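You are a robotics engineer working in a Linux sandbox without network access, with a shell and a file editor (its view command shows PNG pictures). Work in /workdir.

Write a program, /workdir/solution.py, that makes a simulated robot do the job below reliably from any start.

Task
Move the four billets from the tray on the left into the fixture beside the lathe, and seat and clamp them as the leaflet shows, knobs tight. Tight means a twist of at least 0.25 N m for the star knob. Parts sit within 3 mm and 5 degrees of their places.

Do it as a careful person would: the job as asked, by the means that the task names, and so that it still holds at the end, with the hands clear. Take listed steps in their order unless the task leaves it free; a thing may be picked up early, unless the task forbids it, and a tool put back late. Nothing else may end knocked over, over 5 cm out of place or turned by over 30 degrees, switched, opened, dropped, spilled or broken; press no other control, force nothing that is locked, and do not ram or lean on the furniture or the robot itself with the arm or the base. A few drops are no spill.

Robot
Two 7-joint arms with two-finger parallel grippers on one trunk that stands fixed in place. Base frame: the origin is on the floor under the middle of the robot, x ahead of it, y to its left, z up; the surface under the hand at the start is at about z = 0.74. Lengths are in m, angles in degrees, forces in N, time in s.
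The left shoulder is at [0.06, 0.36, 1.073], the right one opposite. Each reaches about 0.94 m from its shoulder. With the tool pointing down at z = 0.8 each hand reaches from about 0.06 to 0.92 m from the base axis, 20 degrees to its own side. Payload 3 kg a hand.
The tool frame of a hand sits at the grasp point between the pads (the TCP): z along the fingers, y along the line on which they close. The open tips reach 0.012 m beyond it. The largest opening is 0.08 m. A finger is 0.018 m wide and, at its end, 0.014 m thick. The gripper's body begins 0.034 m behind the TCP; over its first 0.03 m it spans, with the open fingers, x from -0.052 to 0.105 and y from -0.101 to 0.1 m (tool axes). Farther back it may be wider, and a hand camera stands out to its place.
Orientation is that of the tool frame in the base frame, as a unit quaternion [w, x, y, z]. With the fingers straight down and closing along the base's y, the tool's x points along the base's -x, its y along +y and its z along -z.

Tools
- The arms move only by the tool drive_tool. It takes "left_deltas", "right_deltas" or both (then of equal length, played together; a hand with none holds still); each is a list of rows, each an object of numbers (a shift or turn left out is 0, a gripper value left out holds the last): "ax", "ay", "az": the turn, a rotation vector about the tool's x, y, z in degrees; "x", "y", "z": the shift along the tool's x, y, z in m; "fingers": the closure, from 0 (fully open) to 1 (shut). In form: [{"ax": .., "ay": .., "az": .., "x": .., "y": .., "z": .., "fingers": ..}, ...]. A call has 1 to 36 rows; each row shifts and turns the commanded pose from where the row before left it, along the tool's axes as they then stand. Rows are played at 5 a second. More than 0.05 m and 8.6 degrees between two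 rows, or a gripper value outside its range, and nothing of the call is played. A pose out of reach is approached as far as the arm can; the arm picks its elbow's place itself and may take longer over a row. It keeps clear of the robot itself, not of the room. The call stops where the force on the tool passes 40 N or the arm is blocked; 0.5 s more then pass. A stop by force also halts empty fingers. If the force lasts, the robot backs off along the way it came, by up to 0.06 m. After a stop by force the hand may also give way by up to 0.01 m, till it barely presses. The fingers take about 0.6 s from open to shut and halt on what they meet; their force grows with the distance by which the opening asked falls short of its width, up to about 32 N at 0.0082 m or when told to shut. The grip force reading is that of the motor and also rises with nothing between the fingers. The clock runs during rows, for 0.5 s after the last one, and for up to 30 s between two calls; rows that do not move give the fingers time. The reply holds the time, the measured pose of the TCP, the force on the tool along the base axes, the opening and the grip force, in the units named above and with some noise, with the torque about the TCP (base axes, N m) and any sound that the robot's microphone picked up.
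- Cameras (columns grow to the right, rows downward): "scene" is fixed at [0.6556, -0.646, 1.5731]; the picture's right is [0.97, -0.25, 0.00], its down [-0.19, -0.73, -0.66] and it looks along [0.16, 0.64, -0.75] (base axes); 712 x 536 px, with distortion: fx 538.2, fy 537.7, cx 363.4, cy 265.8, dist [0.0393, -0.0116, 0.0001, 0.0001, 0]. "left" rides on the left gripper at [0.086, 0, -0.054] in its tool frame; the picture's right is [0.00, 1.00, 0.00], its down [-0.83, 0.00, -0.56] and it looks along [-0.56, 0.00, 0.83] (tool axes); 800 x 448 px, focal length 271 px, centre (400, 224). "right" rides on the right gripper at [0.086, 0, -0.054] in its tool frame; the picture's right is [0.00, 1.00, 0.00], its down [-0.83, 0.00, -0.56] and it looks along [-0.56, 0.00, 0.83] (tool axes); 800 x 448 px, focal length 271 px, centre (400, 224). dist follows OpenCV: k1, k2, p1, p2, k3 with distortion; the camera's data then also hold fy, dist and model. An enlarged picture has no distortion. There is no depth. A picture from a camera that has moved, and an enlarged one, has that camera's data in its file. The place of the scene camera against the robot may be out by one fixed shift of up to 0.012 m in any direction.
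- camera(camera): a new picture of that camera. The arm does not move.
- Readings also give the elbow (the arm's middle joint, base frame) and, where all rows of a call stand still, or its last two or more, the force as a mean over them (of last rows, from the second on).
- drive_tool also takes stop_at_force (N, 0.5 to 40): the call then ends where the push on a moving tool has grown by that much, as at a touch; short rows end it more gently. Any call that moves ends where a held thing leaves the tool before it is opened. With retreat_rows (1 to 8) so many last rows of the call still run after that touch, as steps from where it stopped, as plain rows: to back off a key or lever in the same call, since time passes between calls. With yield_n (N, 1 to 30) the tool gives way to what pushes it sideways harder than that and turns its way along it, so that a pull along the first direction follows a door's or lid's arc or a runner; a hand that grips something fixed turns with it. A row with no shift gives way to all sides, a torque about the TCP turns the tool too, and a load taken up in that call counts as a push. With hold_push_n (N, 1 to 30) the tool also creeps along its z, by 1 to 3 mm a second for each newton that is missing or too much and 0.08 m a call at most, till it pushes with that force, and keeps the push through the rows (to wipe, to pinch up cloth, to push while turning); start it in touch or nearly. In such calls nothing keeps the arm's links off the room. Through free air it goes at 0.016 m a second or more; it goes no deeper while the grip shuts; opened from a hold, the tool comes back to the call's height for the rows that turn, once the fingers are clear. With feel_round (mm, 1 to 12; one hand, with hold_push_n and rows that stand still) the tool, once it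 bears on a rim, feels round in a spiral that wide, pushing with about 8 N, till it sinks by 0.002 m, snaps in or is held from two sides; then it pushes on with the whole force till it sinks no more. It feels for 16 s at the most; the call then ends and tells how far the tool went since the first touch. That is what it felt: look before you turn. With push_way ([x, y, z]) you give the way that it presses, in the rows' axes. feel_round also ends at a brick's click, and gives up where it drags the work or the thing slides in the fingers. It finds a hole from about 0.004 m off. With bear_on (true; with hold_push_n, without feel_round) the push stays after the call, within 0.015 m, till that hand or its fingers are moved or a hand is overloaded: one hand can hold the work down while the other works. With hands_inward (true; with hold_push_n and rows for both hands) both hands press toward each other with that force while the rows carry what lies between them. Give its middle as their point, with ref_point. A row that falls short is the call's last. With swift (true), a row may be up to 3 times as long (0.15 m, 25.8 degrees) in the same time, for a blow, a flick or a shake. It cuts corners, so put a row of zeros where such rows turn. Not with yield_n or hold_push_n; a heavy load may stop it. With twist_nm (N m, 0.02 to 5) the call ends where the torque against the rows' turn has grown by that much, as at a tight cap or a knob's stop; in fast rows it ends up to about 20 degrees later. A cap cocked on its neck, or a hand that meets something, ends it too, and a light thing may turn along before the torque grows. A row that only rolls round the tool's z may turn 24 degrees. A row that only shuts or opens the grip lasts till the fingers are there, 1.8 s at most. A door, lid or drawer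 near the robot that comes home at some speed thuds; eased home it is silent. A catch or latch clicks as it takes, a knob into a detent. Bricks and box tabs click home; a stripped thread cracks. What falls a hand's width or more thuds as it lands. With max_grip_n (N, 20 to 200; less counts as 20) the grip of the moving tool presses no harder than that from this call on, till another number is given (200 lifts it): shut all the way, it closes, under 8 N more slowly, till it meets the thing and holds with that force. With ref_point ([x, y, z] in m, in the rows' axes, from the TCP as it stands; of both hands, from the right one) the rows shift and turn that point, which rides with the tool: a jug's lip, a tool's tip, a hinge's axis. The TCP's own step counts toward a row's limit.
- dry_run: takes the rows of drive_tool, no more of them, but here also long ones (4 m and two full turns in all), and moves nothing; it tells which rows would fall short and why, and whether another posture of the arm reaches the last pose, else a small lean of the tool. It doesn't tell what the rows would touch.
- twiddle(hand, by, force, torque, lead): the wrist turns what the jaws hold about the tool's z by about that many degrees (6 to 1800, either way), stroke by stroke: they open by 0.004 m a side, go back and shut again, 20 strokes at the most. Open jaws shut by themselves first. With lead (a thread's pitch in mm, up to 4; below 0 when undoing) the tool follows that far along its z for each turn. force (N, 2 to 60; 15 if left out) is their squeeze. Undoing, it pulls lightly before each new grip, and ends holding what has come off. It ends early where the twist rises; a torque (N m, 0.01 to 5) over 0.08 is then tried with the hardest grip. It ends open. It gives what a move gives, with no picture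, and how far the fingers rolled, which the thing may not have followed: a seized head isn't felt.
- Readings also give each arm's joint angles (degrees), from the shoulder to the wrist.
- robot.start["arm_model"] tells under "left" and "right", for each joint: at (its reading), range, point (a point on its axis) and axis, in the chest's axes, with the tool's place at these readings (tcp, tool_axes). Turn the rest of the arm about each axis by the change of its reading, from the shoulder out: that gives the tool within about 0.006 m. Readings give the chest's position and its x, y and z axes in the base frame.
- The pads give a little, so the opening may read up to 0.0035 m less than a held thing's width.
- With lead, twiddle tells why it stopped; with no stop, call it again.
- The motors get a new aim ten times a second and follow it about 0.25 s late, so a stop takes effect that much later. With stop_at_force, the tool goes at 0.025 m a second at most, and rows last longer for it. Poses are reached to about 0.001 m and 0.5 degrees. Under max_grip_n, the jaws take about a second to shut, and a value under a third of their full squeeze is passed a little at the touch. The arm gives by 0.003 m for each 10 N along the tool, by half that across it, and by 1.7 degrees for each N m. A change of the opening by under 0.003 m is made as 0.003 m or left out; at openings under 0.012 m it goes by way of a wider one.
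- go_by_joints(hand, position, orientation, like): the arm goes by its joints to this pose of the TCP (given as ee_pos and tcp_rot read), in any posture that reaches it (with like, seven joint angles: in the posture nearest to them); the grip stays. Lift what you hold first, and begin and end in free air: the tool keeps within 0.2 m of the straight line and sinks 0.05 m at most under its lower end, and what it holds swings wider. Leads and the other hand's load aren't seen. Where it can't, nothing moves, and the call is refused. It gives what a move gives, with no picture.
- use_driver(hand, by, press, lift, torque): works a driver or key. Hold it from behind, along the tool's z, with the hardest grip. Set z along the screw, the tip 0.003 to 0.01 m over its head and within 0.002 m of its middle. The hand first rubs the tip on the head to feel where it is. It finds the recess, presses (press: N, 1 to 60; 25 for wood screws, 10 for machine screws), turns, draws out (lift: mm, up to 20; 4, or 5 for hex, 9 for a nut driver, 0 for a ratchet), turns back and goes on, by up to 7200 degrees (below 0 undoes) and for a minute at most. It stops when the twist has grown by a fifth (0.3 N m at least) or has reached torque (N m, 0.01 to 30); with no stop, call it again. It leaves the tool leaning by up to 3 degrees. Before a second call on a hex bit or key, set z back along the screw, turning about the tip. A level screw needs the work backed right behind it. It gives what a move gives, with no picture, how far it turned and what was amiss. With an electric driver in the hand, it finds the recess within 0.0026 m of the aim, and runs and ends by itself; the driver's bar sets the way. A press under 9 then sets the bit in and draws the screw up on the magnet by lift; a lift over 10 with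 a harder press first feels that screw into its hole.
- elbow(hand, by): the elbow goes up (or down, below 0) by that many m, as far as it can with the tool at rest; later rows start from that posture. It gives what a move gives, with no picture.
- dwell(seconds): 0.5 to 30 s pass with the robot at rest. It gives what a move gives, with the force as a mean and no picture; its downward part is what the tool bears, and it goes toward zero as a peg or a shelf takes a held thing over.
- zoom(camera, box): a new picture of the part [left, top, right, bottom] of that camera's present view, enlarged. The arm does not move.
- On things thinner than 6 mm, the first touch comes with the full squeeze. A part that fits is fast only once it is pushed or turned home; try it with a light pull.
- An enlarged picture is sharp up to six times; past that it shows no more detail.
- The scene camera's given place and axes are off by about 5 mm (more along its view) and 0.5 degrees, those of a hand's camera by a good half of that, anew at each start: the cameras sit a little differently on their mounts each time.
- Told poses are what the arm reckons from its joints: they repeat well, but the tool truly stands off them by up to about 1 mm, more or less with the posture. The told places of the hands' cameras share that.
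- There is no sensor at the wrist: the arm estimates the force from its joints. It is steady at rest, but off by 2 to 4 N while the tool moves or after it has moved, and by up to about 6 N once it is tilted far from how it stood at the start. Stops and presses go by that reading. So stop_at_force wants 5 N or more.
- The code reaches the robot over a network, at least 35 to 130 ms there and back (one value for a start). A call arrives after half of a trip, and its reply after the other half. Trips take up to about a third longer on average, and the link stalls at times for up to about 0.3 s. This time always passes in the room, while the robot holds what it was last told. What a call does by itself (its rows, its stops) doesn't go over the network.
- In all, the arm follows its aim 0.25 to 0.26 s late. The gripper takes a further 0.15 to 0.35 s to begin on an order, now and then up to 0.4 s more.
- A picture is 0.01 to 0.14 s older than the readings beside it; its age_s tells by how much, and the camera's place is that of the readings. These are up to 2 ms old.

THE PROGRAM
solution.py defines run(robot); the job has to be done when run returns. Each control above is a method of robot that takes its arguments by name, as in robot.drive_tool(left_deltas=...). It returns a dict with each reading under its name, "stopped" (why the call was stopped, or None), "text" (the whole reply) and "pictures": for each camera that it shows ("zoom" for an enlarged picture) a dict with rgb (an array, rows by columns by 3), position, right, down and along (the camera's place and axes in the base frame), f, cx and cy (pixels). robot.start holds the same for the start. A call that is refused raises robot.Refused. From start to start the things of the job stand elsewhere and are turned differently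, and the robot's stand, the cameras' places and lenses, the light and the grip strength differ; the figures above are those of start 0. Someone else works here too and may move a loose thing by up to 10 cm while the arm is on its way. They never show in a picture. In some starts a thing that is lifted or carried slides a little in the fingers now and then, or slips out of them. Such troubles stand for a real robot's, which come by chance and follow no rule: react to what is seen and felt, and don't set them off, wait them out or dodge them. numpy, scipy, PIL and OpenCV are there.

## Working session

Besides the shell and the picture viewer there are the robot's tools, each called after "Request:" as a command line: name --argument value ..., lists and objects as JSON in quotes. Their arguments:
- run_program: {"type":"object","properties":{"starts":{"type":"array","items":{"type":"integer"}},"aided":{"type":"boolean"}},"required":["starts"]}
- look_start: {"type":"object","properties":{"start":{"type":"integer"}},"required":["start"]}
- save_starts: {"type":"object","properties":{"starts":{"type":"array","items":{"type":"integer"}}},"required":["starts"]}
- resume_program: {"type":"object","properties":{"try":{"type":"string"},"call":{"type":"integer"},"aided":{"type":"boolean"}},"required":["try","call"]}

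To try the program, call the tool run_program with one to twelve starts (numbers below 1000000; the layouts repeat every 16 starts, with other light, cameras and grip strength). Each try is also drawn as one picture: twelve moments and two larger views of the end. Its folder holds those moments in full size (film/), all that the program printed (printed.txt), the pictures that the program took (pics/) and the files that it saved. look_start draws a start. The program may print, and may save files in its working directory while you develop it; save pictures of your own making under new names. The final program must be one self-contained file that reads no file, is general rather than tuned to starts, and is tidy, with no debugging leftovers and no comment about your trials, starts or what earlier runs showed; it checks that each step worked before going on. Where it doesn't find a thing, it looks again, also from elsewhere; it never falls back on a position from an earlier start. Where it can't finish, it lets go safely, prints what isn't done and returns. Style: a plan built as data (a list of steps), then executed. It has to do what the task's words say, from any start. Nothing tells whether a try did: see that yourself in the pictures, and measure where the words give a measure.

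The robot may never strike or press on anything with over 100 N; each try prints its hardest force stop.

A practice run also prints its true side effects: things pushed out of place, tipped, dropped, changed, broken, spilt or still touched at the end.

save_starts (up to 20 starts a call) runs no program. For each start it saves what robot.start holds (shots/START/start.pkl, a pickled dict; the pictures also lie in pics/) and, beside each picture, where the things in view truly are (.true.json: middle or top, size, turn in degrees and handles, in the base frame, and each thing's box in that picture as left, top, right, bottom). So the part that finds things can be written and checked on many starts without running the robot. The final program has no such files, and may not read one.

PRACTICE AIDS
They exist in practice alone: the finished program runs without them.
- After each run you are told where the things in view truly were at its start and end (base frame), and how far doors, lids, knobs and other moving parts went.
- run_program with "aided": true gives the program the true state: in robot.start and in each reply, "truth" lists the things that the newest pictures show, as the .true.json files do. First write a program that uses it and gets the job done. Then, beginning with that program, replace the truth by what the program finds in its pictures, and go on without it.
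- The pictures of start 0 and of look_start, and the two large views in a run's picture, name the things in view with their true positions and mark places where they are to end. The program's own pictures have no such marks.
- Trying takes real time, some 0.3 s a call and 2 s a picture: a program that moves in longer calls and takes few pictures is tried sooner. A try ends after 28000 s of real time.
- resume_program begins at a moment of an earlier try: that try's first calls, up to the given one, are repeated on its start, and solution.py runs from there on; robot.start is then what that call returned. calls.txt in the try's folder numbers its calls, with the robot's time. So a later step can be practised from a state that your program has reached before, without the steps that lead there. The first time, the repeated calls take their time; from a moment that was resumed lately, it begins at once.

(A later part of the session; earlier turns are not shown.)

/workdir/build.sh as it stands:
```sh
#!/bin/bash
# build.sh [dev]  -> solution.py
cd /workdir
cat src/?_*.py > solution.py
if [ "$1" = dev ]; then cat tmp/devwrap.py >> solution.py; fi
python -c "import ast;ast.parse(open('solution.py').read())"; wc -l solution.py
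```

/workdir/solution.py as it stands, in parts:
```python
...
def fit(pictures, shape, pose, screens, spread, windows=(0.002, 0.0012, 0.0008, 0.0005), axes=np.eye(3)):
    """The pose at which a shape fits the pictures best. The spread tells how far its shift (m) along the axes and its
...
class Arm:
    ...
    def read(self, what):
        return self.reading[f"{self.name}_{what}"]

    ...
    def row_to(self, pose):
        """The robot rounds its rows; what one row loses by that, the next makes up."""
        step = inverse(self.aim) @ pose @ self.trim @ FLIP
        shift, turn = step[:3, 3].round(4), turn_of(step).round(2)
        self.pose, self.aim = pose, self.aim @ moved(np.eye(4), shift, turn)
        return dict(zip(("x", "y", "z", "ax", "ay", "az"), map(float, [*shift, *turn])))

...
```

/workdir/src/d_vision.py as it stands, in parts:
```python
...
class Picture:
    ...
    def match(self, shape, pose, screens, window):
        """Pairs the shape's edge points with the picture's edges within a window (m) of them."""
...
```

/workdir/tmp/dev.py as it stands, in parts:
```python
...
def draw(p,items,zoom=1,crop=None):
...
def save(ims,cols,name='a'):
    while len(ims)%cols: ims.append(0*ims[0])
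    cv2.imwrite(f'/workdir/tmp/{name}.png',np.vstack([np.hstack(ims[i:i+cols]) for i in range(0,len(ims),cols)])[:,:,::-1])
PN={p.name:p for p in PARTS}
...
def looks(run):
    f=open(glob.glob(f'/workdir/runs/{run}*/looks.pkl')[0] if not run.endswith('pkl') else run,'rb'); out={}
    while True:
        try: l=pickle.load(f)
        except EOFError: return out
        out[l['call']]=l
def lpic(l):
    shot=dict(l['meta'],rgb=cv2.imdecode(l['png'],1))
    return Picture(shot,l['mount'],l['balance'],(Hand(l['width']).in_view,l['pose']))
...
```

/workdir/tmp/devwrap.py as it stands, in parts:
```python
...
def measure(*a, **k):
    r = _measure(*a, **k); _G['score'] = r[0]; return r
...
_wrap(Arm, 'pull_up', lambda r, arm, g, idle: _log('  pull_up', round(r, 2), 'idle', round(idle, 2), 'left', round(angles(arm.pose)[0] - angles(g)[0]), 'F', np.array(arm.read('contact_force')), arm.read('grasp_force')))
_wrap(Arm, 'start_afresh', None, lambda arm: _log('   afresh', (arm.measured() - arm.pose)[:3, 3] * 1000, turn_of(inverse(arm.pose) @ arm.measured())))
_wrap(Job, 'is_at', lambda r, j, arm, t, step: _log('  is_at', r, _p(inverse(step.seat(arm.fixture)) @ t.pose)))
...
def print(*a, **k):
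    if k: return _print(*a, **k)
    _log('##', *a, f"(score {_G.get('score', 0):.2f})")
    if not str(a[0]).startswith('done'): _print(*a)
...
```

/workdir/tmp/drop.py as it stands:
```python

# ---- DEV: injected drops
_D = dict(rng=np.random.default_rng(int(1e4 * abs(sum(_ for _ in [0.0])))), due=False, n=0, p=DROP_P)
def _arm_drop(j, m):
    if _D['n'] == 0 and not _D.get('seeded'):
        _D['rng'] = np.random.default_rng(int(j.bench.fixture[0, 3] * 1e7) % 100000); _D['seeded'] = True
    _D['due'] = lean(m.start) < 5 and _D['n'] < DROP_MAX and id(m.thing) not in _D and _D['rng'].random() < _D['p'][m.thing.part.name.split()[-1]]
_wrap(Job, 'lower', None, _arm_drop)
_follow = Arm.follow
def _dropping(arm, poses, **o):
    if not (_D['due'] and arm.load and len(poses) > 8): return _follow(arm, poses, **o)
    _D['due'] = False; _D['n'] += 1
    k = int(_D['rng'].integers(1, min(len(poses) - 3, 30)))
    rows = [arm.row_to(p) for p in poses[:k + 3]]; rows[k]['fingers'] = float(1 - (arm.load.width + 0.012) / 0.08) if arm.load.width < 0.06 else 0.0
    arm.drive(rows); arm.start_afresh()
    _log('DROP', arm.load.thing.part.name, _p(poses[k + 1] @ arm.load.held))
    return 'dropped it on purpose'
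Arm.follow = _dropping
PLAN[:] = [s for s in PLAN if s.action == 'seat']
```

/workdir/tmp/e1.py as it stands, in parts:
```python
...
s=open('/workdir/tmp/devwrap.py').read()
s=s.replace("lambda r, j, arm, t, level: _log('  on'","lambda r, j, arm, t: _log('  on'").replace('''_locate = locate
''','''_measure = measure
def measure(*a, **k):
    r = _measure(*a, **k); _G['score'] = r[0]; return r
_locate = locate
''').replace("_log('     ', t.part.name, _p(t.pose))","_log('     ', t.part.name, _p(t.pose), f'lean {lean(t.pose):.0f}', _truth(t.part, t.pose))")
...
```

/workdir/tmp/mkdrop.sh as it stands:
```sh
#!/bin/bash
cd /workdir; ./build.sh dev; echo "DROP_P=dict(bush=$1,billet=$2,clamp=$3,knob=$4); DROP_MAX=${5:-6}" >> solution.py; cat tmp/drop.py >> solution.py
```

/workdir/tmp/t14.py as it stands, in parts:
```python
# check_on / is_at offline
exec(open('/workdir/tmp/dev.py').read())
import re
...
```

```bash
cd /workdir; rm -rf runs/029_*; sed -i "s/_wrap(Arm, 'start_afresh', None, lambda arm: _log/_wrap(Arm, 'start_afresh', None, lambda arm: hasattr(arm, 'pose') and _log/" tmp/devwrap.py
cat > tmp/smoke.py <<'EOF'
# runs solution.py against a stub robot until the first picture is asked for
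import pickle,os,numpy as np
os.makedirs('/tmp/smoke',exist_ok=True); os.chdir('/tmp/smoke')
class Done(BaseException): pass
class Stub:
    class Refused(Exception): pass
    def __init__(s): s.start=pickle.load(open('/workdir/shots/3/start.pkl','rb')); s.n=0
    def drive_tool(s,**k):
        s.n+=1
        if s.n>1: raise Done
        return dict(s.start,stopped=None)
g={'__name__':'sol'}; exec(open('/workdir/solution.py').read(),g)
try: g['run'](Stub())
except Done: print('smoke ok')
EOF
tmp/mkdrop.sh 0.3 0.35 0.6 0.5 6; python tmp/smoke.py
```

```text
1375 solution.py
smoke ok
```

Request:
run_program --starts '[1,3,5,6,7,10,12,15]' --aided true

```text
start 1: the program ran to its end; ended at 1122 s after 505 calls; force stops 0; side effects: none; picture: runs/030_start1/film.png
truly, at the start (base frame, m): black seat bush middle [0.636, 0.155, 0.754], turned -96.0 degrees; long aluminium billet middle [0.709, 0.404, 0.781], turned -119.0 degrees; black seat bush middle [0.839, 0.167, 0.754], turned -92.0 degrees; long aluminium billet middle [0.743, 0.287, 0.781], turned -119.0 degrees; strap clamp middle [0.811, -0.262, 0.759], turned -69.0 degrees; bronze seat bush middle [0.71, 0.139, 0.754], turned -89.0 degrees; short brass billet middle [0.667, 0.329, 0.775], turned -119.0 degrees; bronze seat bush middle [0.891, 0.096, 0.754], turned -96.0 degrees; short brass billet middle [0.784, 0.363, 0.775], turned -119.0 degrees; strap clamp middle [0.836, -0.327, 0.759], turned -69.0 degrees; star knob middle [0.676, -0.253, 0.753], turned -80.0 degrees; star knob middle [0.696, -0.41, 0.753], turned -54.0 degrees; strap rest middle [0.823, -0.295, 0.748], turned -69.0 degrees
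truly, at the end (base frame, m): black seat bush middle [0.828, 0.0, 0.766], turned 160.0 degrees; long aluminium billet middle [0.828, 0.0, 0.789], turned -116.0 degrees; black seat bush middle [0.732, 0.0, 0.766], turned -137.0 degrees; long aluminium billet middle [0.732, 0.0, 0.789], turned 169.0 degrees; strap clamp middle [0.78, -0.1, 0.817], turned -90.0 degrees; bronze seat bush middle [0.829, -0.1, 0.766], turned -124.0 degrees; short brass billet middle [0.829, -0.1, 0.782], turned -168.0 degrees; bronze seat bush middle [0.732, -0.1, 0.766], turned -173.0 degrees; short brass billet middle [0.732, -0.1, 0.782], turned -163.0 degrees; strap clamp middle [0.779, 0.0, 0.83], turned -90.0 degrees; star knob middle [0.78, 0.0, 0.861], turned -75.0 degrees; star knob middle [0.78, -0.1, 0.848], turned -15.0 degrees; blue billet tray middle [0.726, 0.346, 0.75], turned -119.0 degrees
seat the far left black seat bush: the right arm dropped it on purpose
seat the far right bronze seat bush: the right arm dropped it on purpose
seat the near left long aluminium billet: the left arm dropped it on purpose
seat the near left long aluminium billet: the hand met something on its way to the long aluminium billet
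seat the near left long aluminium billet: the hand met something on its way to the long aluminium billet
seat the near left long aluminium billet: the hand met something on its way to the long aluminium billet
seat the near left long aluminium billet: the hand met something on its way to the long aluminium billet
seat the far right short brass billet: the right arm dropped it on purpose
calls 505 pics 90 sim 1122s real 1229s cpu 213s mem 274

start 3: the program ran to its end; ended at 487 s after 157 calls; force stops 0; side effects: none; picture: runs/030_start3/film.png
truly, at the start (base frame, m): black seat bush middle [0.63, 0.158, 0.754], turned -83.0 degrees; long aluminium billet middle [0.717, 0.347, 0.781], turned -53.0 degrees; black seat bush middle [0.804, 0.125, 0.754], turned -105.0 degrees; long aluminium billet middle [0.837, 0.33, 0.781], turned -53.0 degrees; strap clamp middle [0.784, -0.31, 0.759], turned -82.0 degrees; bronze seat bush middle [0.605, 0.03, 0.754], turned -116.0 degrees; short brass billet middle [0.769, 0.278, 0.775], turned -53.0 degrees; bronze seat bush middle [0.891, 0.117, 0.754], turned -116.0 degrees; short brass billet middle [0.786, 0.399, 0.775], turned -53.0 degrees; strap clamp middle [0.793, -0.379, 0.759], turned -82.0 degrees; star knob middle [0.616, -0.195, 0.753], turned -95.0 degrees; star knob middle [0.705, -0.248, 0.753], turned -67.0 degrees; blue billet tray middle [0.777, 0.339, 0.75], turned -53.0 degrees; strap rest middle [0.789, -0.345, 0.748], turned -82.0 degrees
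truly, at the end (base frame, m): black seat bush middle [0.842, 0.095, 0.764], turned -89.0 degrees; black seat bush middle [0.828, 0.0, 0.766], turned -86.0 degrees; long aluminium billet middle [0.837, 0.33, 0.781], turned -53.0 degrees; strap clamp middle [0.784, -0.31, 0.759], turned -82.0 degrees; bronze seat bush middle [0.605, 0.03, 0.754], turned -116.0 degrees; short brass billet middle [0.769, 0.278, 0.775], turned -53.0 degrees; bronze seat bush middle [0.891, 0.117, 0.754], turned -116.0 degrees; strap clamp middle [0.793, -0.379, 0.759], turned -82.0 degrees; star knob middle [0.616, -0.195, 0.753], turned -95.0 degrees; star knob middle [0.705, -0.248, 0.753], turned -67.0 degrees; blue billet tray middle [0.777, 0.339, 0.75], turned -53.0 degrees; strap rest middle [0.789, -0.345, 0.748], turned -82.0 degrees
seat the far left black seat bush: the right arm dropped it on purpose
seat the far left black seat bush: the right arm dropped it on purpose
seat the near left black seat bush: no hand can bring a black seat bush to its place
seat the near left black seat bush: no hand can bring a black seat bush to its place
seat the near left black seat bush: no hand can bring a black seat bush to its place
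seat the near left black seat bush: no hand can bring a black seat bush to its place
seat the near left black seat bush: no hand can bring a black seat bush to its place
seat the near left black seat bush: no hand can bring a black seat bush to its place
seat the near left black seat bush: no hand can bring a black seat bush to its place
seat the near left black seat bush: no hand can bring a black seat bush to its place
seat the near left black seat bush: no hand can bring a black seat bush to its place
seat the near left black seat bush: no hand can bring a black seat bush to its place
Stopping: could not seat the near left black seat bush
Not done: seat the near left black seat bush; seat the far right bronze seat bush; seat the near right bronze seat bush; seat the far left long aluminium billet; seat the near left long aluminium billet; seat the far right short brass billet; seat the near right short brass billet; seat the left strap clamp; seat the right strap clamp; seat the left star knob; seat the right star knob
calls 157 pics 47 sim 487s real 591s cpu 181s mem 271

start 5: the program ran to its end; ended at 838 s after 463 calls; force stops 0; side effects: none; picture: runs/030_start5/film.png
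truly, at the start (base frame, m): black seat bush middle [0.596, 0.122, 0.754], turned -85.0 degrees; long aluminium billet middle [0.737, 0.374, 0.781], turned -114.0 degrees; black seat bush middle [0.804, 0.144, 0.754], turned -83.0 degrees; long aluminium billet middle [0.781, 0.26, 0.781], turned -114.0 degrees; strap clamp middle [0.804, -0.24, 0.759], turned -63.0 degrees; bronze seat bush middle [0.709, 0.123, 0.754], turned -108.0 degrees; short brass billet middle [0.702, 0.295, 0.775], turned -114.0 degrees; bronze seat bush middle [0.896, 0.148, 0.754], turned -96.0 degrees; short brass billet middle [0.816, 0.339, 0.775], turned -114.0 degrees; strap clamp middle [0.835, -0.302, 0.759], turned -63.0 degrees; star knob middle [0.648, -0.223, 0.753], turned -112.0 degrees; star knob middle [0.787, -0.412, 0.753], turned -117.0 degrees; blue billet tray middle [0.759, 0.317, 0.75], turned -114.0 degrees
truly, at the end (base frame, m): black seat bush middle [0.828, 0.0, 0.766], turned -130.0 degrees; long aluminium billet middle [0.829, 0.0, 0.789], turned -114.0 degrees; black seat bush middle [0.732, 0.0, 0.766], turned -97.0 degrees; long aluminium billet middle [0.732, -0.001, 0.789], turned -83.0 degrees; strap clamp middle [0.78, -0.1, 0.817], turned -90.0 degrees; bronze seat bush middle [0.828, -0.1, 0.766], turned -153.0 degrees; short brass billet middle [0.827, -0.1, 0.782], turned -173.0 degrees; bronze seat bush middle [0.732, -0.1, 0.766], turned -97.0 degrees; short brass billet middle [0.732, -0.1, 0.782], turned -159.0 degrees; strap clamp middle [0.78, -0.001, 0.83], turned -90.0 degrees; star knob middle [0.78, 0.0, 0.861], turned -135.0 degrees; star knob middle [0.78, -0.1, 0.848], turned -75.0 degrees; blue billet tray middle [0.759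, 0.317, 0.75], turned -114.0 degrees
seat the far left black seat bush: the left arm dropped it on purpose
seat the far left black seat bush: the left arm dropped it on purpose
seat the far left black seat bush: the left arm dropped it on purpose
seat the far right bronze seat bush: the right arm dropped it on purpose
seat the near right bronze seat bush: the bronze seat bush is not where it should be
seat the far left long aluminium billet: the left arm dropped it on purpose
seat the far right short brass billet: the right arm dropped it on purpose
calls 463 pics 75 sim 838s real 896s cpu 77s mem 271

start 6: the program ran to its end; ended at 1053 s after 478 calls; force stops 0; side effects: none; picture: runs/030_start6/film.png
truly, at the start (base frame, m): black seat bush middle [0.607, 0.145, 0.754], turned -111.0 degrees; long aluminium billet middle [0.691, 0.364, 0.781], turned -77.0 degrees; black seat bush middle [0.814, 0.154, 0.754], turned -82.0 degrees; long aluminium billet middle [0.794, 0.299, 0.781], turned -77.0 degrees; strap clamp middle [0.848, -0.247, 0.759], turned -82.0 degrees; bronze seat bush middle [0.731, 0.117, 0.754], turned -102.0 degrees; short brass billet middle [0.71, 0.28, 0.775], turned -77.0 degrees; bronze seat bush middle [0.899, 0.169, 0.754], turned -68.0 degrees; short brass billet middle [0.775, 0.383, 0.775], turned -77.0 degrees; strap clamp middle [0.857, -0.317, 0.759], turned -82.0 degrees; star knob middle [0.719, -0.253, 0.753], turned -72.0 degrees; star knob middle [0.634, -0.247, 0.753], turned -115.0 degrees; blue billet tray middle [0.742, 0.332, 0.75], turned -77.0 degrees
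truly, at the end (base frame, m): black seat bush middle [0.828, 0.0, 0.766], turned -51.0 degrees; long aluminium billet middle [0.828, 0.0, 0.789], turned -73.0 degrees; black seat bush middle [0.732, 0.0, 0.766], turned -114.0 degrees; long aluminium billet middle [0.732, 0.0, 0.789], turned -47.0 degrees; strap clamp middle [0.795, -0.041, 0.782], turned -45.0 degrees; bronze seat bush middle [0.827, -0.1, 0.766], turned -144.0 degrees; short brass billet middle [0.827, -0.1, 0.782], turned -134.0 degrees; bronze seat bush middle [0.732, -0.1, 0.766], turned -55.0 degrees; short brass billet middle [0.732, -0.101, 0.782], turned -126.0 degrees; strap clamp middle [0.78, 0.0, 0.83], turned -90.0 degrees; star knob middle [0.719, -0.253, 0.753], turned -72.0 degrees; star knob middle [0.634, -0.247, 0.753], turned -115.0 degrees; blue billet tray middle [0.742, 0.332, 0.75], turned -77.0 degrees
seat the far right bronze seat bush: the right arm stopped in row 8 (right hand): the held thing left the tool; the commanded pose is now the measured one
seat the far left long aluminium billet: the left arm dropped it on purpose
seat the far right short brass billet: the left arm dropped it on purpose
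seat the near right short brass billet: the left arm dropped it on purpose
seat the left strap clamp: the right arm dropped it on purpose
seat the left strap clamp: the right arm dropped it on purpose
seat the left strap clamp: the right arm dropped it on purpose
seat the right strap clamp: no hand can bring a strap clamp to its place
seat the right strap clamp: no hand can bring a strap clamp to its place
seat the right strap clamp: no hand can bring a strap clamp to its place
seat the right strap clamp: no hand can bring a strap clamp to its place
seat the right strap clamp: no hand can bring a strap clamp to its place
seat the right strap clamp: no hand can bring a strap clamp to its place
seat the right strap clamp: no hand can bring a strap clamp to its place
seat the right strap clamp: no hand can bring a strap clamp to its place
seat the right strap clamp: no hand can bring a strap clamp to its place
seat the right strap clamp: no hand can bring a strap clamp to its place
Stopping: could not seat the right strap clamp
Not done: seat the right strap clamp; seat the left star knob; seat the right star knob
calls 478 pics 87 sim 1053s real 1864s cpu 824s mem 274

start 7: the program ran to its end; ended at 971 s after 303 calls; force stops 0; side effects: fx billet long1 on the floor; picture: runs/030_start7/film.png
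truly, at the start (base frame, m): black seat bush middle [0.612, 0.128, 0.754], turned -126.0 degrees; long aluminium billet middle [0.762, 0.347, 0.781], turned -96.0 degrees; black seat bush middle [0.782, 0.119, 0.754], turned -106.0 degrees; long aluminium billet middle [0.839, 0.253, 0.781], turned -96.0 degrees; strap clamp middle [0.898, -0.308, 0.759], turned -124.0 degrees; bronze seat bush middle [0.617, 0.015, 0.754], turned -97.0 degrees; short brass billet middle [0.754, 0.262, 0.775], turned -96.0 degrees; bronze seat bush middle [0.877, 0.142, 0.754], turned -84.0 degrees; short brass billet middle [0.847, 0.339, 0.775], turned -96.0 degrees; strap clamp middle [0.859, -0.366, 0.759], turned -124.0 degrees; star knob middle [0.751, -0.285, 0.753], turned -53.0 degrees; star knob middle [0.588, -0.323, 0.753], turned -95.0 degrees
truly, at the end (base frame, m): black seat bush middle [0.828, 0.0, 0.766], turned -51.0 degrees; long aluminium billet middle [0.829, 0.0, 0.789], turned -95.0 degrees; black seat bush middle [0.732, 0.0, 0.766], turned -76.0 degrees; strap clamp middle [0.898, -0.308, 0.759], turned -124.0 degrees; bronze seat bush middle [0.828, -0.1, 0.766], turned 75.0 degrees; short brass billet middle [0.754, 0.262, 0.775], turned -96.0 degrees; bronze seat bush middle [0.732, -0.1, 0.766], turned -69.0 degrees; short brass billet middle [0.847, 0.339, 0.775], turned -96.0 degrees; strap clamp middle [0.859, -0.366, 0.759], turned -124.0 degrees; star knob middle [0.751, -0.285, 0.753], turned -53.0 degrees; star knob middle [0.588, -0.323, 0.753], turned -95.0 degrees
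seat the far left black seat bush: the left arm dropped it on purpose
seat the far right bronze seat bush: the right arm dropped it on purpose
seat the far right bronze seat bush: the right arm dropped it on purpose
seat the near right bronze seat bush: the bronze seat bush has slipped out
seat the near left long aluminium billet: the left arm dropped it on purpose
seat the near left long aluminium billet: no hand can bring a long aluminium billet to its place
seat the near left long aluminium billet: no hand can bring a long aluminium billet to its place
seat the near left long aluminium billet: no hand can bring a long aluminium billet to its place
seat the near left long aluminium billet: no hand can bring a long aluminium billet to its place
seat the near left long aluminium billet: no hand can bring a long aluminium billet to its place
seat the near left long aluminium billet: no hand can bring a long aluminium billet to its place
seat the near left long aluminium billet: no hand can bring a long aluminium billet to its place
seat the near left long aluminium billet: no hand can bring a long aluminium billet to its place
seat the near left long aluminium billet: no hand can bring a long aluminium billet to its place
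Stopping: could not seat the near left long aluminium billet
Not done: seat the near left long aluminium billet; seat the far right short brass billet; seat the near right short brass billet; seat the left strap clamp; seat the right strap clamp; seat the left star knob; seat the right star knob
calls 303 pics 72 sim 971s real 1293s cpu 444s mem 272

start 10: the program ran to its end; ended at 627 s after 377 calls; force stops 0; side effects: none; picture: runs/030_start10/film.png
truly, at the start (base frame, m): black seat bush middle [0.606, 0.14, 0.754], turned -87.0 degrees; long aluminium billet middle [0.719, 0.41, 0.781], turned -94.0 degrees; black seat bush middle [0.768, 0.126, 0.754], turned -87.0 degrees; long aluminium billet middle [0.798, 0.318, 0.781], turned -94.0 degrees; strap clamp middle [0.851, -0.252, 0.759], turned -124.0 degrees; bronze seat bush middle [0.596, 0.015, 0.754], turned -91.0 degrees; short brass billet middle [0.712, 0.325, 0.775], turned -94.0 degrees; bronze seat bush middle [0.891, 0.116, 0.754], turned -71.0 degrees; short brass billet middle [0.805, 0.404, 0.775], turned -94.0 degrees; strap clamp middle [0.812, -0.31, 0.759], turned -124.0 degrees; star knob middle [0.684, -0.277, 0.753], turned -57.0 degrees; star knob middle [0.697, -0.398, 0.753], turned -102.0 degrees; blue billet tray middle [0.759, 0.364, 0.75], turned -94.0 degrees; strap rest middle [0.832, -0.281, 0.748], turned -124.0 degrees
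truly, at the end (base frame, m): black seat bush middle [0.828, 0.0, 0.766], turned -14.0 degrees; long aluminium billet middle [0.829, 0.0, 0.789], turned -94.0 degrees; black seat bush middle [0.732, 0.0, 0.766], turned -56.0 degrees; long aluminium billet middle [0.732, 0.0, 0.789], turned -64.0 degrees; strap clamp middle [0.78, -0.1, 0.817], turned -90.0 degrees; bronze seat bush middle [0.828, -0.1, 0.766], turned -136.0 degrees; short brass billet middle [0.732, -0.1, 0.782], turned -139.0 degrees; bronze seat bush middle [0.732, -0.1, 0.766], turned -57.0 degrees; short brass billet middle [0.828, -0.1, 0.782], turned 146.0 degrees; strap clamp middle [0.78, 0.0, 0.83], turned -90.0 degrees; star knob middle [0.78, -0.1, 0.848], turned -75.0 degrees; star knob middle [0.78, 0.0, 0.861], turned -75.0 degrees; blue billet tray middle [0.759, 0.364, 0.75], turned -94.0 degrees
seat the far left black seat bush: the black seat bush is not where it should be
seat the near left black seat bush: the left arm stopped in row 4 (left hand): the held thing left the tool; the commanded pose is now the measured one
calls 377 pics 59 sim 627s real 766s cpu 70s mem 272

start 12: the program ran to its end; ended at 675 s after 361 calls; force stops 0; side effects: none; picture: runs/030_start12/film.png
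truly, at the start (base frame, m): black seat bush middle [0.601, 0.166, 0.754], turned -101.0 degrees; long aluminium billet middle [0.71, 0.339, 0.781], turned -88.0 degrees; black seat bush middle [0.804, 0.127, 0.754], turned -86.0 degrees; long aluminium billet middle [0.799, 0.257, 0.781], turned -88.0 degrees; strap clamp middle [0.838, -0.218, 0.759], turned -76.0 degrees; bronze seat bush middle [0.731, 0.112, 0.754], turned -82.0 degrees; short brass billet middle [0.714, 0.254, 0.775], turned -88.0 degrees; bronze seat bush middle [0.885, 0.102, 0.754], turned -117.0 degrees; short brass billet middle [0.796, 0.343, 0.775], turned -88.0 degrees; strap clamp middle [0.855, -0.286, 0.759], turned -76.0 degrees; star knob middle [0.627, -0.174, 0.753], turned -116.0 degrees; star knob middle [0.765, -0.35, 0.753], turned -89.0 degrees; blue billet tray middle [0.755, 0.298, 0.75], turned -88.0 degrees
truly, at the end (base frame, m): black seat bush middle [0.828, 0.0, 0.766], turned -42.0 degrees; long aluminium billet middle [0.829, 0.0, 0.789], turned -88.0 degrees; black seat bush middle [0.732, 0.0, 0.766], turned 5.0 degrees; long aluminium billet middle [0.733, 0.0, 0.789], turned -57.0 degrees; strap clamp middle [0.812, -0.278, 0.752], turned 58.0 degrees; bronze seat bush middle [0.828, -0.1, 0.766], turned -127.0 degrees; short brass billet middle [0.828, -0.1, 0.782], turned -147.0 degrees; bronze seat bush middle [0.732, -0.1, 0.766], turned -117.0 degrees; short brass billet middle [0.732, -0.1, 0.782], turned 167.0 degrees; strap clamp middle [0.78, 0.0, 0.83], turned -90.0 degrees; star knob middle [0.627, -0.174, 0.753], turned -116.0 degrees; star knob middle [0.765, -0.35, 0.753], turned -89.0 degrees; blue billet tray middle [0.755, 0.298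, 0.75], turned -88.0 degrees
seat the near right short brass billet: the left arm dropped it on purpose
seat the right strap clamp: the right arm dropped it on purpose
seat the right strap clamp: no hand can bring a strap clamp to its place
seat the right strap clamp: no hand can bring a strap clamp to its place
seat the right strap clamp: no hand can bring a strap clamp to its place
seat the right strap clamp: no hand can bring a strap clamp to its place
seat the right strap clamp: no hand can bring a strap clamp to its place
seat the right strap clamp: no hand can bring a strap clamp to its place
seat the right strap clamp: no hand can bring a strap clamp to its place
seat the right strap clamp: no hand can bring a strap clamp to its place
seat the right strap clamp: no hand can bring a strap clamp to its place
Stopping: could not seat the right strap clamp
Not done: seat the right strap clamp; seat the left star knob; seat the right star knob
calls 361 pics 66 sim 675s real 746s cpu 68s mem 273

start 15: the program ran to its end; ended at 1046 s after 429 calls; force stops 0; side effects: none; picture: runs/030_start15/film.png
truly, at the start (base frame, m): black seat bush middle [0.608, 0.066, 0.754], turned -75.0 degrees; long aluminium billet middle [0.737, 0.361, 0.781], turned -56.0 degrees; black seat bush middle [0.803, 0.14, 0.754], turned -85.0 degrees; long aluminium billet middle [0.856, 0.338, 0.781], turned -56.0 degrees; strap clamp middle [0.778, -0.227, 0.759], turned -92.0 degrees; bronze seat bush middle [0.71, 0.119, 0.754], turned -111.0 degrees; short brass billet middle [0.785, 0.29, 0.775], turned -56.0 degrees; bronze seat bush middle [0.915, 0.166, 0.754], turned -63.0 degrees; short brass billet middle [0.808, 0.409, 0.775], turned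 -56.0 degrees; strap clamp middle [0.776, -0.297, 0.759], turned -92.0 degrees; star knob middle [0.606, -0.266, 0.753], turned -120.0 degrees; star knob middle [0.716, -0.408, 0.753], turned -61.0 degrees; strap rest middle [0.777, -0.262, 0.748], turned -92.0 degrees; blue billet tray middle [0.797, 0.349, 0.75], turned -56.0 degrees
truly, at the end (base frame, m): black seat bush middle [0.828, 0.0, 0.766], turned -179.0 degrees; long aluminium billet middle [0.828, 0.0, 0.789], turned -55.0 degrees; black seat bush middle [0.732, 0.0, 0.766], turned -34.0 degrees; long aluminium billet middle [0.732, 0.0, 0.789], turned -87.0 degrees; strap clamp middle [0.774, -0.052, 0.782], turned 93.0 degrees; bronze seat bush middle [0.828, -0.1, 0.766], turned -156.0 degrees; short brass billet middle [0.732, -0.1, 0.782], turned -39.0 degrees; bronze seat bush middle [0.732, -0.1, 0.766], turned -62.0 degrees; short brass billet middle [0.828, -0.101, 0.782], turned -175.0 degrees; strap clamp middle [0.746, -0.036, 0.785], turned 98.0 degrees; star knob middle [0.606, -0.266, 0.753], turned -120.0 degrees; star knob middle [0.716, -0.408, 0.753], turned -61.0 degrees; blue billet tray middle [0.797, 0.35, 0.75], turned -56.0 degrees
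seat the near left black seat bush: the hand met something on its way to the black seat bush
seat the near left black seat bush: the left arm dropped it on purpose
seat the left strap clamp: the right arm dropped it on purpose
seat the left strap clamp: the right arm dropped it on purpose
seat the left strap clamp: the right arm dropped it on purpose
seat the left strap clamp: the right arm dropped it on purpose
seat the left strap clamp: no hand can bring a strap clamp to its place
seat the left strap clamp: no hand can bring a strap clamp to its place
seat the left strap clamp: no hand can bring a strap clamp to its place
seat the left strap clamp: no hand can bring a strap clamp to its place
seat the left strap clamp: no hand can bring a strap clamp to its place
seat the left strap clamp: no hand can bring a strap clamp to its place
Stopping: could not seat the left strap clamp
Not done: seat the left strap clamp; seat the right strap clamp; seat the left star knob; seat the right star knob
calls 429 pics 78 sim 1046s real 2056s cpu 1013s mem 274
```

```bash
cd /workdir; cat > tmp/drops.py <<'EOF'
import sys,glob,re
for run in sorted(glob.glob(f'/workdir/runs/{sys.argv[1]}*')):
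    print('==',run.split('/')[-1]); on=False; last=''
    for line in open(run+'/trace.txt'):
        m=re.match(r'\[(\d+) \d+s \d+r\] (.*)',line)
        if not m: continue
        c,t=m.groups(); t=re.sub(r'\s+',' ',t.strip()).replace('seat bush','bush').replace('long aluminium','alu').replace('short brass','brass').replace('[ ','[').replace('. ',' ').replace('.]',']')
        t=re.sub(r'(\d)\.\d(?=[ \]])',r'\1',t)
        if t.startswith('DROP') or 'left the tool' in t and t.startswith('stop'): on=True; print(c,t[:70]); continue
        if on and re.match(r'(black|bronze|alu|brass|strap|star).* lean',t): print('     ->',c,t)
        if on and t.startswith('MOVE') and 'lean 0>0' not in t: print('    ',c,t)
        if t.startswith('## ') and 'done' not in t and 'purpose' not in t and 'left the tool' not in t:
            t=t.split(': ',1)[-1][:60]
            if t[:25]!=last: print('    ',c,t)
            last=t[:25]
        if t.startswith('## done'): on=False; last=''
EOF
python tmp/drops.py 030
```

```text
== 030_start1
40 DROP black bush [635 154 845] [45 0 0]
     -> 47 black bush [642 160 765] [0 0 0] lean 0 err [-1 -1 -2] ttilt 0
101 DROP bronze bush [709 139 814] [45 0 0]
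     -> 108 bronze bush [709 137 766] [0 0 0] lean 0 err [-1 -1 -1] ttilt 0
215 DROP alu billet [737 190 871] [-65 0 0]
     -> 222 alu billet [750 246 753] [-123 76 -176 ] lean 103 err [6 -1 -0 ] ttilt 90
     222 MOVE left alu billet final 0.09 w36 lean 77>0 pick [782 303 768] [-119 16 0 ] sl 49 put [730 -1 817] [-149 -60 0 ] sl 98
     225 MOVE left alu billet final 0.04 w36 lean 90>0 pick [747 252 761] [-118 -45 0 ] sl 123 put [730 -1 817] [-44 44 0 ] sl 138
     232 the hand met something on its way to the alu billet (score 0
     239 MOVE left alu billet relay 0 w36 lean 90>90 pick [773 301 766] [-118 16 -0 ] sl 57 put [610 178 762] [-90 16 0] sl 229
     253 MOVE left alu billet relay 0 w75 lean 90>90 pick [761 278 761] [-28 -24 -0] sl 10 put [610 152 758] [-0 6 -0] sl 224
     266 MOVE left alu billet final 0 w36 lean 91>0 pick [747 252 760] [-118 -46 0 ] sl 122 put [730 -1 817] [-44 44 0 ] sl 138
     269 MOVE left alu billet final 0.02 w36 lean 92>0 pick [754 243 757] [-118 -52 -0 ] sl 108 put [730 -1 817] [-44 40 0 ] sl 135
     272 MOVE left alu billet final 0 w36 lean 77>0 pick [748 238 779 ] [-116 -33 -0 ] sl 119 put [730 -1 817] [-44 44 0 ] sl 138
     275 MOVE left alu billet final 0.42 w36 lean 73>0 pick [751 242 782 ] [-117 -30 -0 ] sl 118 put [730 -1 817] [-44 42 0 ] sl 136
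     -> 303 alu billet [767 320 760] [-117 89 -1] lean 90 err [-2 0 -1] ttilt 90
     303 MOVE left alu billet final 0.03 w36 lean 90>0 pick [734 262 760 ] [-118 -50 0 ] sl 136 put [730 -1 817] [-44 40 0 ] sl 135
359 DROP brass billet [827 -99 887] [0 -0 -0 ]
     -> 366 brass billet [821 -107 828] [0 0 0] lean 0 err [-7 -7 15] ttilt 0
     369 MOVE right brass billet final 0.67 w30 lean 5>0 pick [823 -105 812] [28 7 1] sl 24 put [827 -99 805] [0 12 0 ] sl 31
     372 MOVE right brass billet final 0.67 w30 lean 1>0 pick [825 -101 808] [5 8 -0] sl 25 put [827 -99 805] [0 10 0 ] sl 25
== 030_start10
     35 the black bush is not where it should be (score 0.15)
72 stop drive_tool stopped in row 4 (left hand): the held thing left the 
     -> 79 black bush [765 126 769 ] [0 0 0] lean 0 err [-0 1 1 ] ttilt 0
== 030_start12
235 DROP brass billet [674 -60 872] [-60 0 0 ]
     -> 242 brass billet [674 -63 800] [0 0 0] lean 0 err [0 0 -1] ttilt 0
304 DROP strap clamp [780 -100 884 ] [-0 -0 0 ]
     -> 311 strap clamp [790 34 795] [-0 0 0 ] lean 0 err [10 34 -44] ttilt 0
     311 no hand can bring a strap clamp to its place (score 0.27)
     359 could not seat the right strap clamp (score 0.27)
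== 030_start15
     65 the hand met something on its way to the black bush (score 0
80 DROP black bush [734 123 877] [-34 -0 0 ]
     -> 87 black bush [807 175 739] [-179 -0 179] lean 179 err [1 0 -0] ttilt 180
     87 MOVE left black bush relay 0.01 w44 lean 179>90 pick [805 177 766] [-44 34 0] sl 104 put [599 -97 770] [180 -56 0] sl 166
     105 MOVE right black bush final 0.11 w52 lean 78>0 pick [628 -97 766] [180 18 0] sl 113 put [732 0 785] [150 -60 0 ] sl 89
     111 MOVE right black bush final 0.11 w52 lean 77>0 pick [626 -96 768] [-7 -32 -0 ] sl 69 put [732 0 785] [0 44 0 ] sl 123
329 DROP strap clamp [776 -296 815] [-1 -0 -0 ]
     -> 336 strap clamp [776 -295 767] [-0 0 0 ] lean 0 err [0 0 -1] ttilt 0
345 DROP strap clamp [776 -296 830] [-0 0 -0 ]
     -> 352 strap clamp [776 -296 768] [178 0 0 ] lean 0 err [0 0 -0] ttilt 0
361 DROP strap clamp [780 -59 890] [-0 -0 -0 ]
     -> 368 strap clamp [804 219 776] [-144 0 42] lean 43 err [53 249 -17] ttilt 174
376 DROP strap clamp [780 -56 890] [-0 -0 0 ]
     -> 392 strap clamp [760 48 767] [2 6 33] lean 34 err [15 90 -26] ttilt 153
     -> 397 strap clamp [859 280 756] [-149 -5 64] lean 64 err [118 308 -33] ttilt 153
     397 no hand can bring a strap clamp to its place (score 0.13)
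     -> 403 strap clamp [731 291 751] [111 -7 45] lean 46 err [-21 323 -40] ttilt 153
     427 could not seat the left strap clamp (score 0.64)
== 030_start3
42 DROP black bush [630 158 892] [105 0 0]
     -> 49 black bush [632 158 767] [0 0 0] lean 0 err [1 -0 -0] ttilt 0
59 DROP black bush [828 0 877] [14 -0 0 ]
     -> 75 black bush [851 104 766] [-132 76 2] lean 77 err [1 -1 -0] ttilt 77
     101 no hand can bring a black bush to its place (score 0.80)
     155 could not seat the near left black bush (score 0.80)
== 030_start5
39 DROP black bush [803 13 908] [-15 0 0]
     -> 46 black bush [839 111 768] [0 0 0] lean 0 err [1 0 0] ttilt 0
55 DROP black bush [839 111 816 ] [-15 0 0]
     -> 62 black bush [839 111 768 ] [0 0 0] lean 0 err [1 0 0 ] ttilt 0
71 DROP black bush [839 111 816 ] [-15 0 0]
     -> 78 black bush [840 111 768] [0 0 0] lean 0 err [1 -0 0] ttilt 0
136 DROP bronze bush [709 122 876] [45 -0 0]
     -> 143 bronze bush [711 122 768] [0 0 0] lean 0 err [1 -0 0] ttilt 0
     170 the bronze bush is not where it should be (score 0.44)
208 DROP alu billet [737 373 862] [-15 -0 0]
     -> 215 alu billet [737 374 820 ] [0 0 0] lean 0 err [0 0 1] ttilt 0
300 DROP brass billet [642 -98 932] [38 0 0 ]
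     -> 307 brass billet [612 -99 801] [0 0 0] lean 0 err [0 -1 -0] ttilt 0
== 030_start6
89 stop drive_tool stopped in row 8 (right hand): the held thing left the
     -> 96 bronze bush [733 118 769] [0 0 0] lean 0 err [1 1 1] ttilt 0
153 DROP alu billet [824 14 903] [-15 0 0 ]
     -> 160 alu billet [821 20 851] [0 0 0] lean 0 err [3 1 -3] ttilt 0
249 DROP brass billet [628 -39 873] [-87 0 0 ]
     -> 256 brass billet [632 -27 800] [0 0 0] lean 0 err [1 -1 -1] ttilt 0
295 DROP brass billet [702 318 873] [-21 0 0 ]
     -> 302 brass billet [703 355 806] [0 0 0] lean 0 err [2 1 0] ttilt 0
341 DROP strap clamp [857 -318 859] [8 -0 0]
     -> 348 strap clamp [865 -318 768] [8 0 0] lean 0 err [0 -1 -1] ttilt 0
356 DROP strap clamp [781 -1 889] [-0 -0 -0 ]
     -> 363 strap clamp [850 309 753] [96 -4 53] lean 53 err [46 349 -35] ttilt 90
372 DROP strap clamp [850 -261 889] [6 -0 0 ]
     -> 379 strap clamp [852 -274 768] [1 0 0 ] lean 0 err [0 -1 -1] ttilt 0
     -> 393 strap clamp [774 244 753] [-156 6 44] lean 45 err [-18 278 -35] ttilt 90
     422 no hand can bring a strap clamp to its place (score 0.72)
     476 could not seat the right strap clamp (score 0.72)
== 030_start7
39 DROP black bush [611 128 908] [-75 0 0]
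     -> 46 black bush [611 128 767] [0 0 0] lean 0 err [0 1 -0] ttilt 0
102 DROP bronze bush [782 -74 891] [22 -0 0 ]
     -> 109 bronze bush [766 -66 797 ] [0 0 0] lean 0 err [0 1 -1 ] ttilt 0
118 DROP bronze bush [765 -66 844] [105 0 0]
     -> 125 bronze bush [776 -59 798] [0 0 0] lean 0 err [-0 0 0] ttilt 0
167 stop drive_tool stopped in row 1 (left hand): the held thing left the 
     167 the bronze bush has slipped out (score 0.78)
     -> 174 bronze bush [730 -104 794] [0 0 0] lean 0 err [-1 -4 14] ttilt 0
     177 MOVE right bronze bush final 0 w52 lean 4>0 pick [728 -103 789] [42 -3 -1 ] sl 75 put [731 -99 784] [44 0 0 ] sl 81
221 DROP alu billet [743 28 873] [-41 -0 0 ]
     -> 233 alu billet [687 -141 758] [102 83 -104] lean 92 err [-104 -142 -29] ttilt 0
     233 no hand can bring a alu billet to its place (score 0.63)
     -> 239 alu billet [866 -26 801 ] [-89 73 8] lean 74 err [43 -62 1] ttilt 0
     -> 260 alu billet [1035 158 785 ] [151 53 15] lean 55 err [176 163 -25] ttilt 0
     -> 271 alu billet [765 38 760] [0 90 180] lean 90 err [-101 38 -28] ttilt 0
     301 could not seat the near left alu billet (score 0.42)
```

```bash
cd /workdir; for f in runs/0{22,23,27,30}*/trace.txt; do grep -B3 "not where it should" $f | grep -E "MOVE|not where" | sed "s|^|${f:5:11} |" | sed 's/\[[0-9]* [0-9]*s [0-9]*r\]/&/' | cut -c1-150; done | head -40; sed -n '/^\[15[0-9] /,/^\[18[0-9] /p' runs/030_start5/trace.txt | cut -c1-170 | head -20
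```

```text
022_start9/ [73 126s] MOVE left black seat bush final 0.57 pick [627.6 122.3 770.3] [-75.   0.   0.] sl 183 put [732.5  -1.1 786. ] [-44.8   0.    0. 
022_start9/ [78 136s] ## seat the near left black seat bush: the black seat bush is not where it should be (score 0.00)
023_start55 [75 159s 173r] MOVE right bronze seat bush final 0.41 w52 lean 0>0 pick [616.5  15.  770.1] [105.  10.   0.] sl 138 put [ 829.4 -100.   78
023_start55 [79 174s 183r] ## seat the far right bronze seat bush: the bronze seat bush is not where it should be (score 0.04)
027_start74 [102 205s 291r] MOVE left bronze seat bush final 0.07 w52 lean 0>0 pick [891.  116.6 769.6] [-15.  28.   0.] sl 10 put [731.8 -99.4 785.7]
027_start74 [106 222s 303r] ## seat the near right bronze seat bush: the bronze seat bush is not where it should be (score 0.19)
027_start74 [131 278s 354r] MOVE right bronze seat bush final 0.42 w52 lean 0>0 pick [706.   31.5 797.3] [105.   0.   0.] sl 49 put [732.2 -99.6 785.3
027_start74 [134 283s 358r] ## seat the near right bronze seat bush: the bronze seat bush is not where it should be (score 0.49)
027_start74 [140 302s 373r] MOVE right bronze seat bush final 0.44 w52 lean 0>0 pick [704.5  25.2 803.7] [105.   0.   0.] sl 54 put [732.2 -99.6 785.3
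027_start74 [144 314s 382r] ## seat the near right bronze seat bush: the bronze seat bush is not where it should be (score 0.48)
027_start77 [103 203s 263r] MOVE left bronze seat bush final 0.07 w52 lean 0>0 pick [912.4 181.6 769.2] [-165.  -44.    0.] sl 16 put [732.1 -99.8 785
027_start77 [108 223s 276r] ## seat the near right bronze seat bush: the bronze seat bush is not where it should be (score 0.05)
030_start10 [32 64s 168r] MOVE left black seat bush final 0.07 w52 lean 0>0 pick [605.7 140.9 771.5] [-75.  18.   0.] sl 240 put [828.5   1.2 787. ] [
030_start10 [35 99s 183r] ## seat the far left black seat bush: the black seat bush is not where it should be (score 0.15)
030_start5/ [166 366s 416r] MOVE left bronze seat bush final 0.08 w52 lean 0>0 pick [897.6 147.2 769.5] [-15.  28.   0.] sl 11 put [ 733.3 -100.2  786
030_start5/ [170 383s 428r] ## seat the near right bronze seat bush: the bronze seat bush is not where it should be (score 0.44)
[150 342s 386r]   feel 10 left [ 0.1  0.3 -0.5] F [ 0.7 -0.7 -0.8]
[151 345s 389r]   took True 0.0514 39.1
[153 352s 397r]   hold 0.76 loc [-0.5  0.2  0.6] shift [ 1.5 -0.6  0.4] turn [-0.1 -0.   0. ] err [ 0.8 -0.6 -0.7] ttilt 0
[163 362s 409r]   ease True probes 0 left [ 0.6 -0.   0.9] cmd [0. 0. 0.]
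[166 366s 413r]   on 0.80 [ 828.  -100.9  779.6] [-0.1  0.   0. ] err [ 0.  -0.9 -0.4] ttilt 0
[166 366s 413r]   is_at True [-0.2 -0.   0.4] [-0.  0.  0.]
[166 366s 413r] ## done: seat the far right bronze seat bush (score 0.80)
[166 366s 416r] MOVE left bronze seat bush final 0.08 w52 lean 0>0 pick [897.6 147.2 769.5] [-15.  28.   0.] sl 11 put [ 733.3 -100.2  786.3] [ 0. 28.  0.] sl 50
[170 383s 428r] ## seat the near right bronze seat bush: the bronze seat bush is not where it should be (score 0.44)
[176 403s 441r] stock True missing []
[176 403s 441r]       bronze seat bush [834.9 100.8 768.1] [0. 0. 0.] lean 0 err [ 1.9 -0.2  0.1] ttilt 0
[176 403s 441r] MOVE left bronze seat bush final 0.17 w52 lean 0>0 pick [834.9 100.8 770.1] [-60.  18.   0.] sl 24 put [ 733.3 -100.2  786.3] [-60.  18.   0.] sl 36
[179 413s 449r]   on 0.78 [834.7 100.8 768.6] [-60.   0.   0.] err [ 1.7 -0.2  0.6] ttilt 0
[183 419s 453r]   feel 10 left [0.  0.6 0.4] F [-0.9  1.4 -1.4]
```

```bash
cd /workdir; cat > tmp/v7.py <<'EOF'
# v7.py RUN:call ... whole pictures with loose things (as believed at the next look) drawn
exec(open('/workdir/tmp/dev.py').read())
ims=[]
for a in sys.argv[1:]:
    run,c=a.split(':'); L=looks(run); cs=sorted(L); c=min(k for k in cs if k>=int(c)); l=L[c]; p=lpic(l)
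    nxt=L[cs[min(cs.index(c)+2,len(cs)-1)]]
    im=draw(p,[(PN[n].shape,pose,[]) for n,pose,s in nxt['things'] if not s]); cv2.putText(im,f'{run}:{c}',(5,20),0,.6,(255,255,0),2); ims.append(im)
save(ims,2)
EOF
python tmp/v7.py 030_start3:72 030_start3:75 030_start1:220 030_start1:222 030_start6:361 030_start12:309
```

```text
(no output)
```

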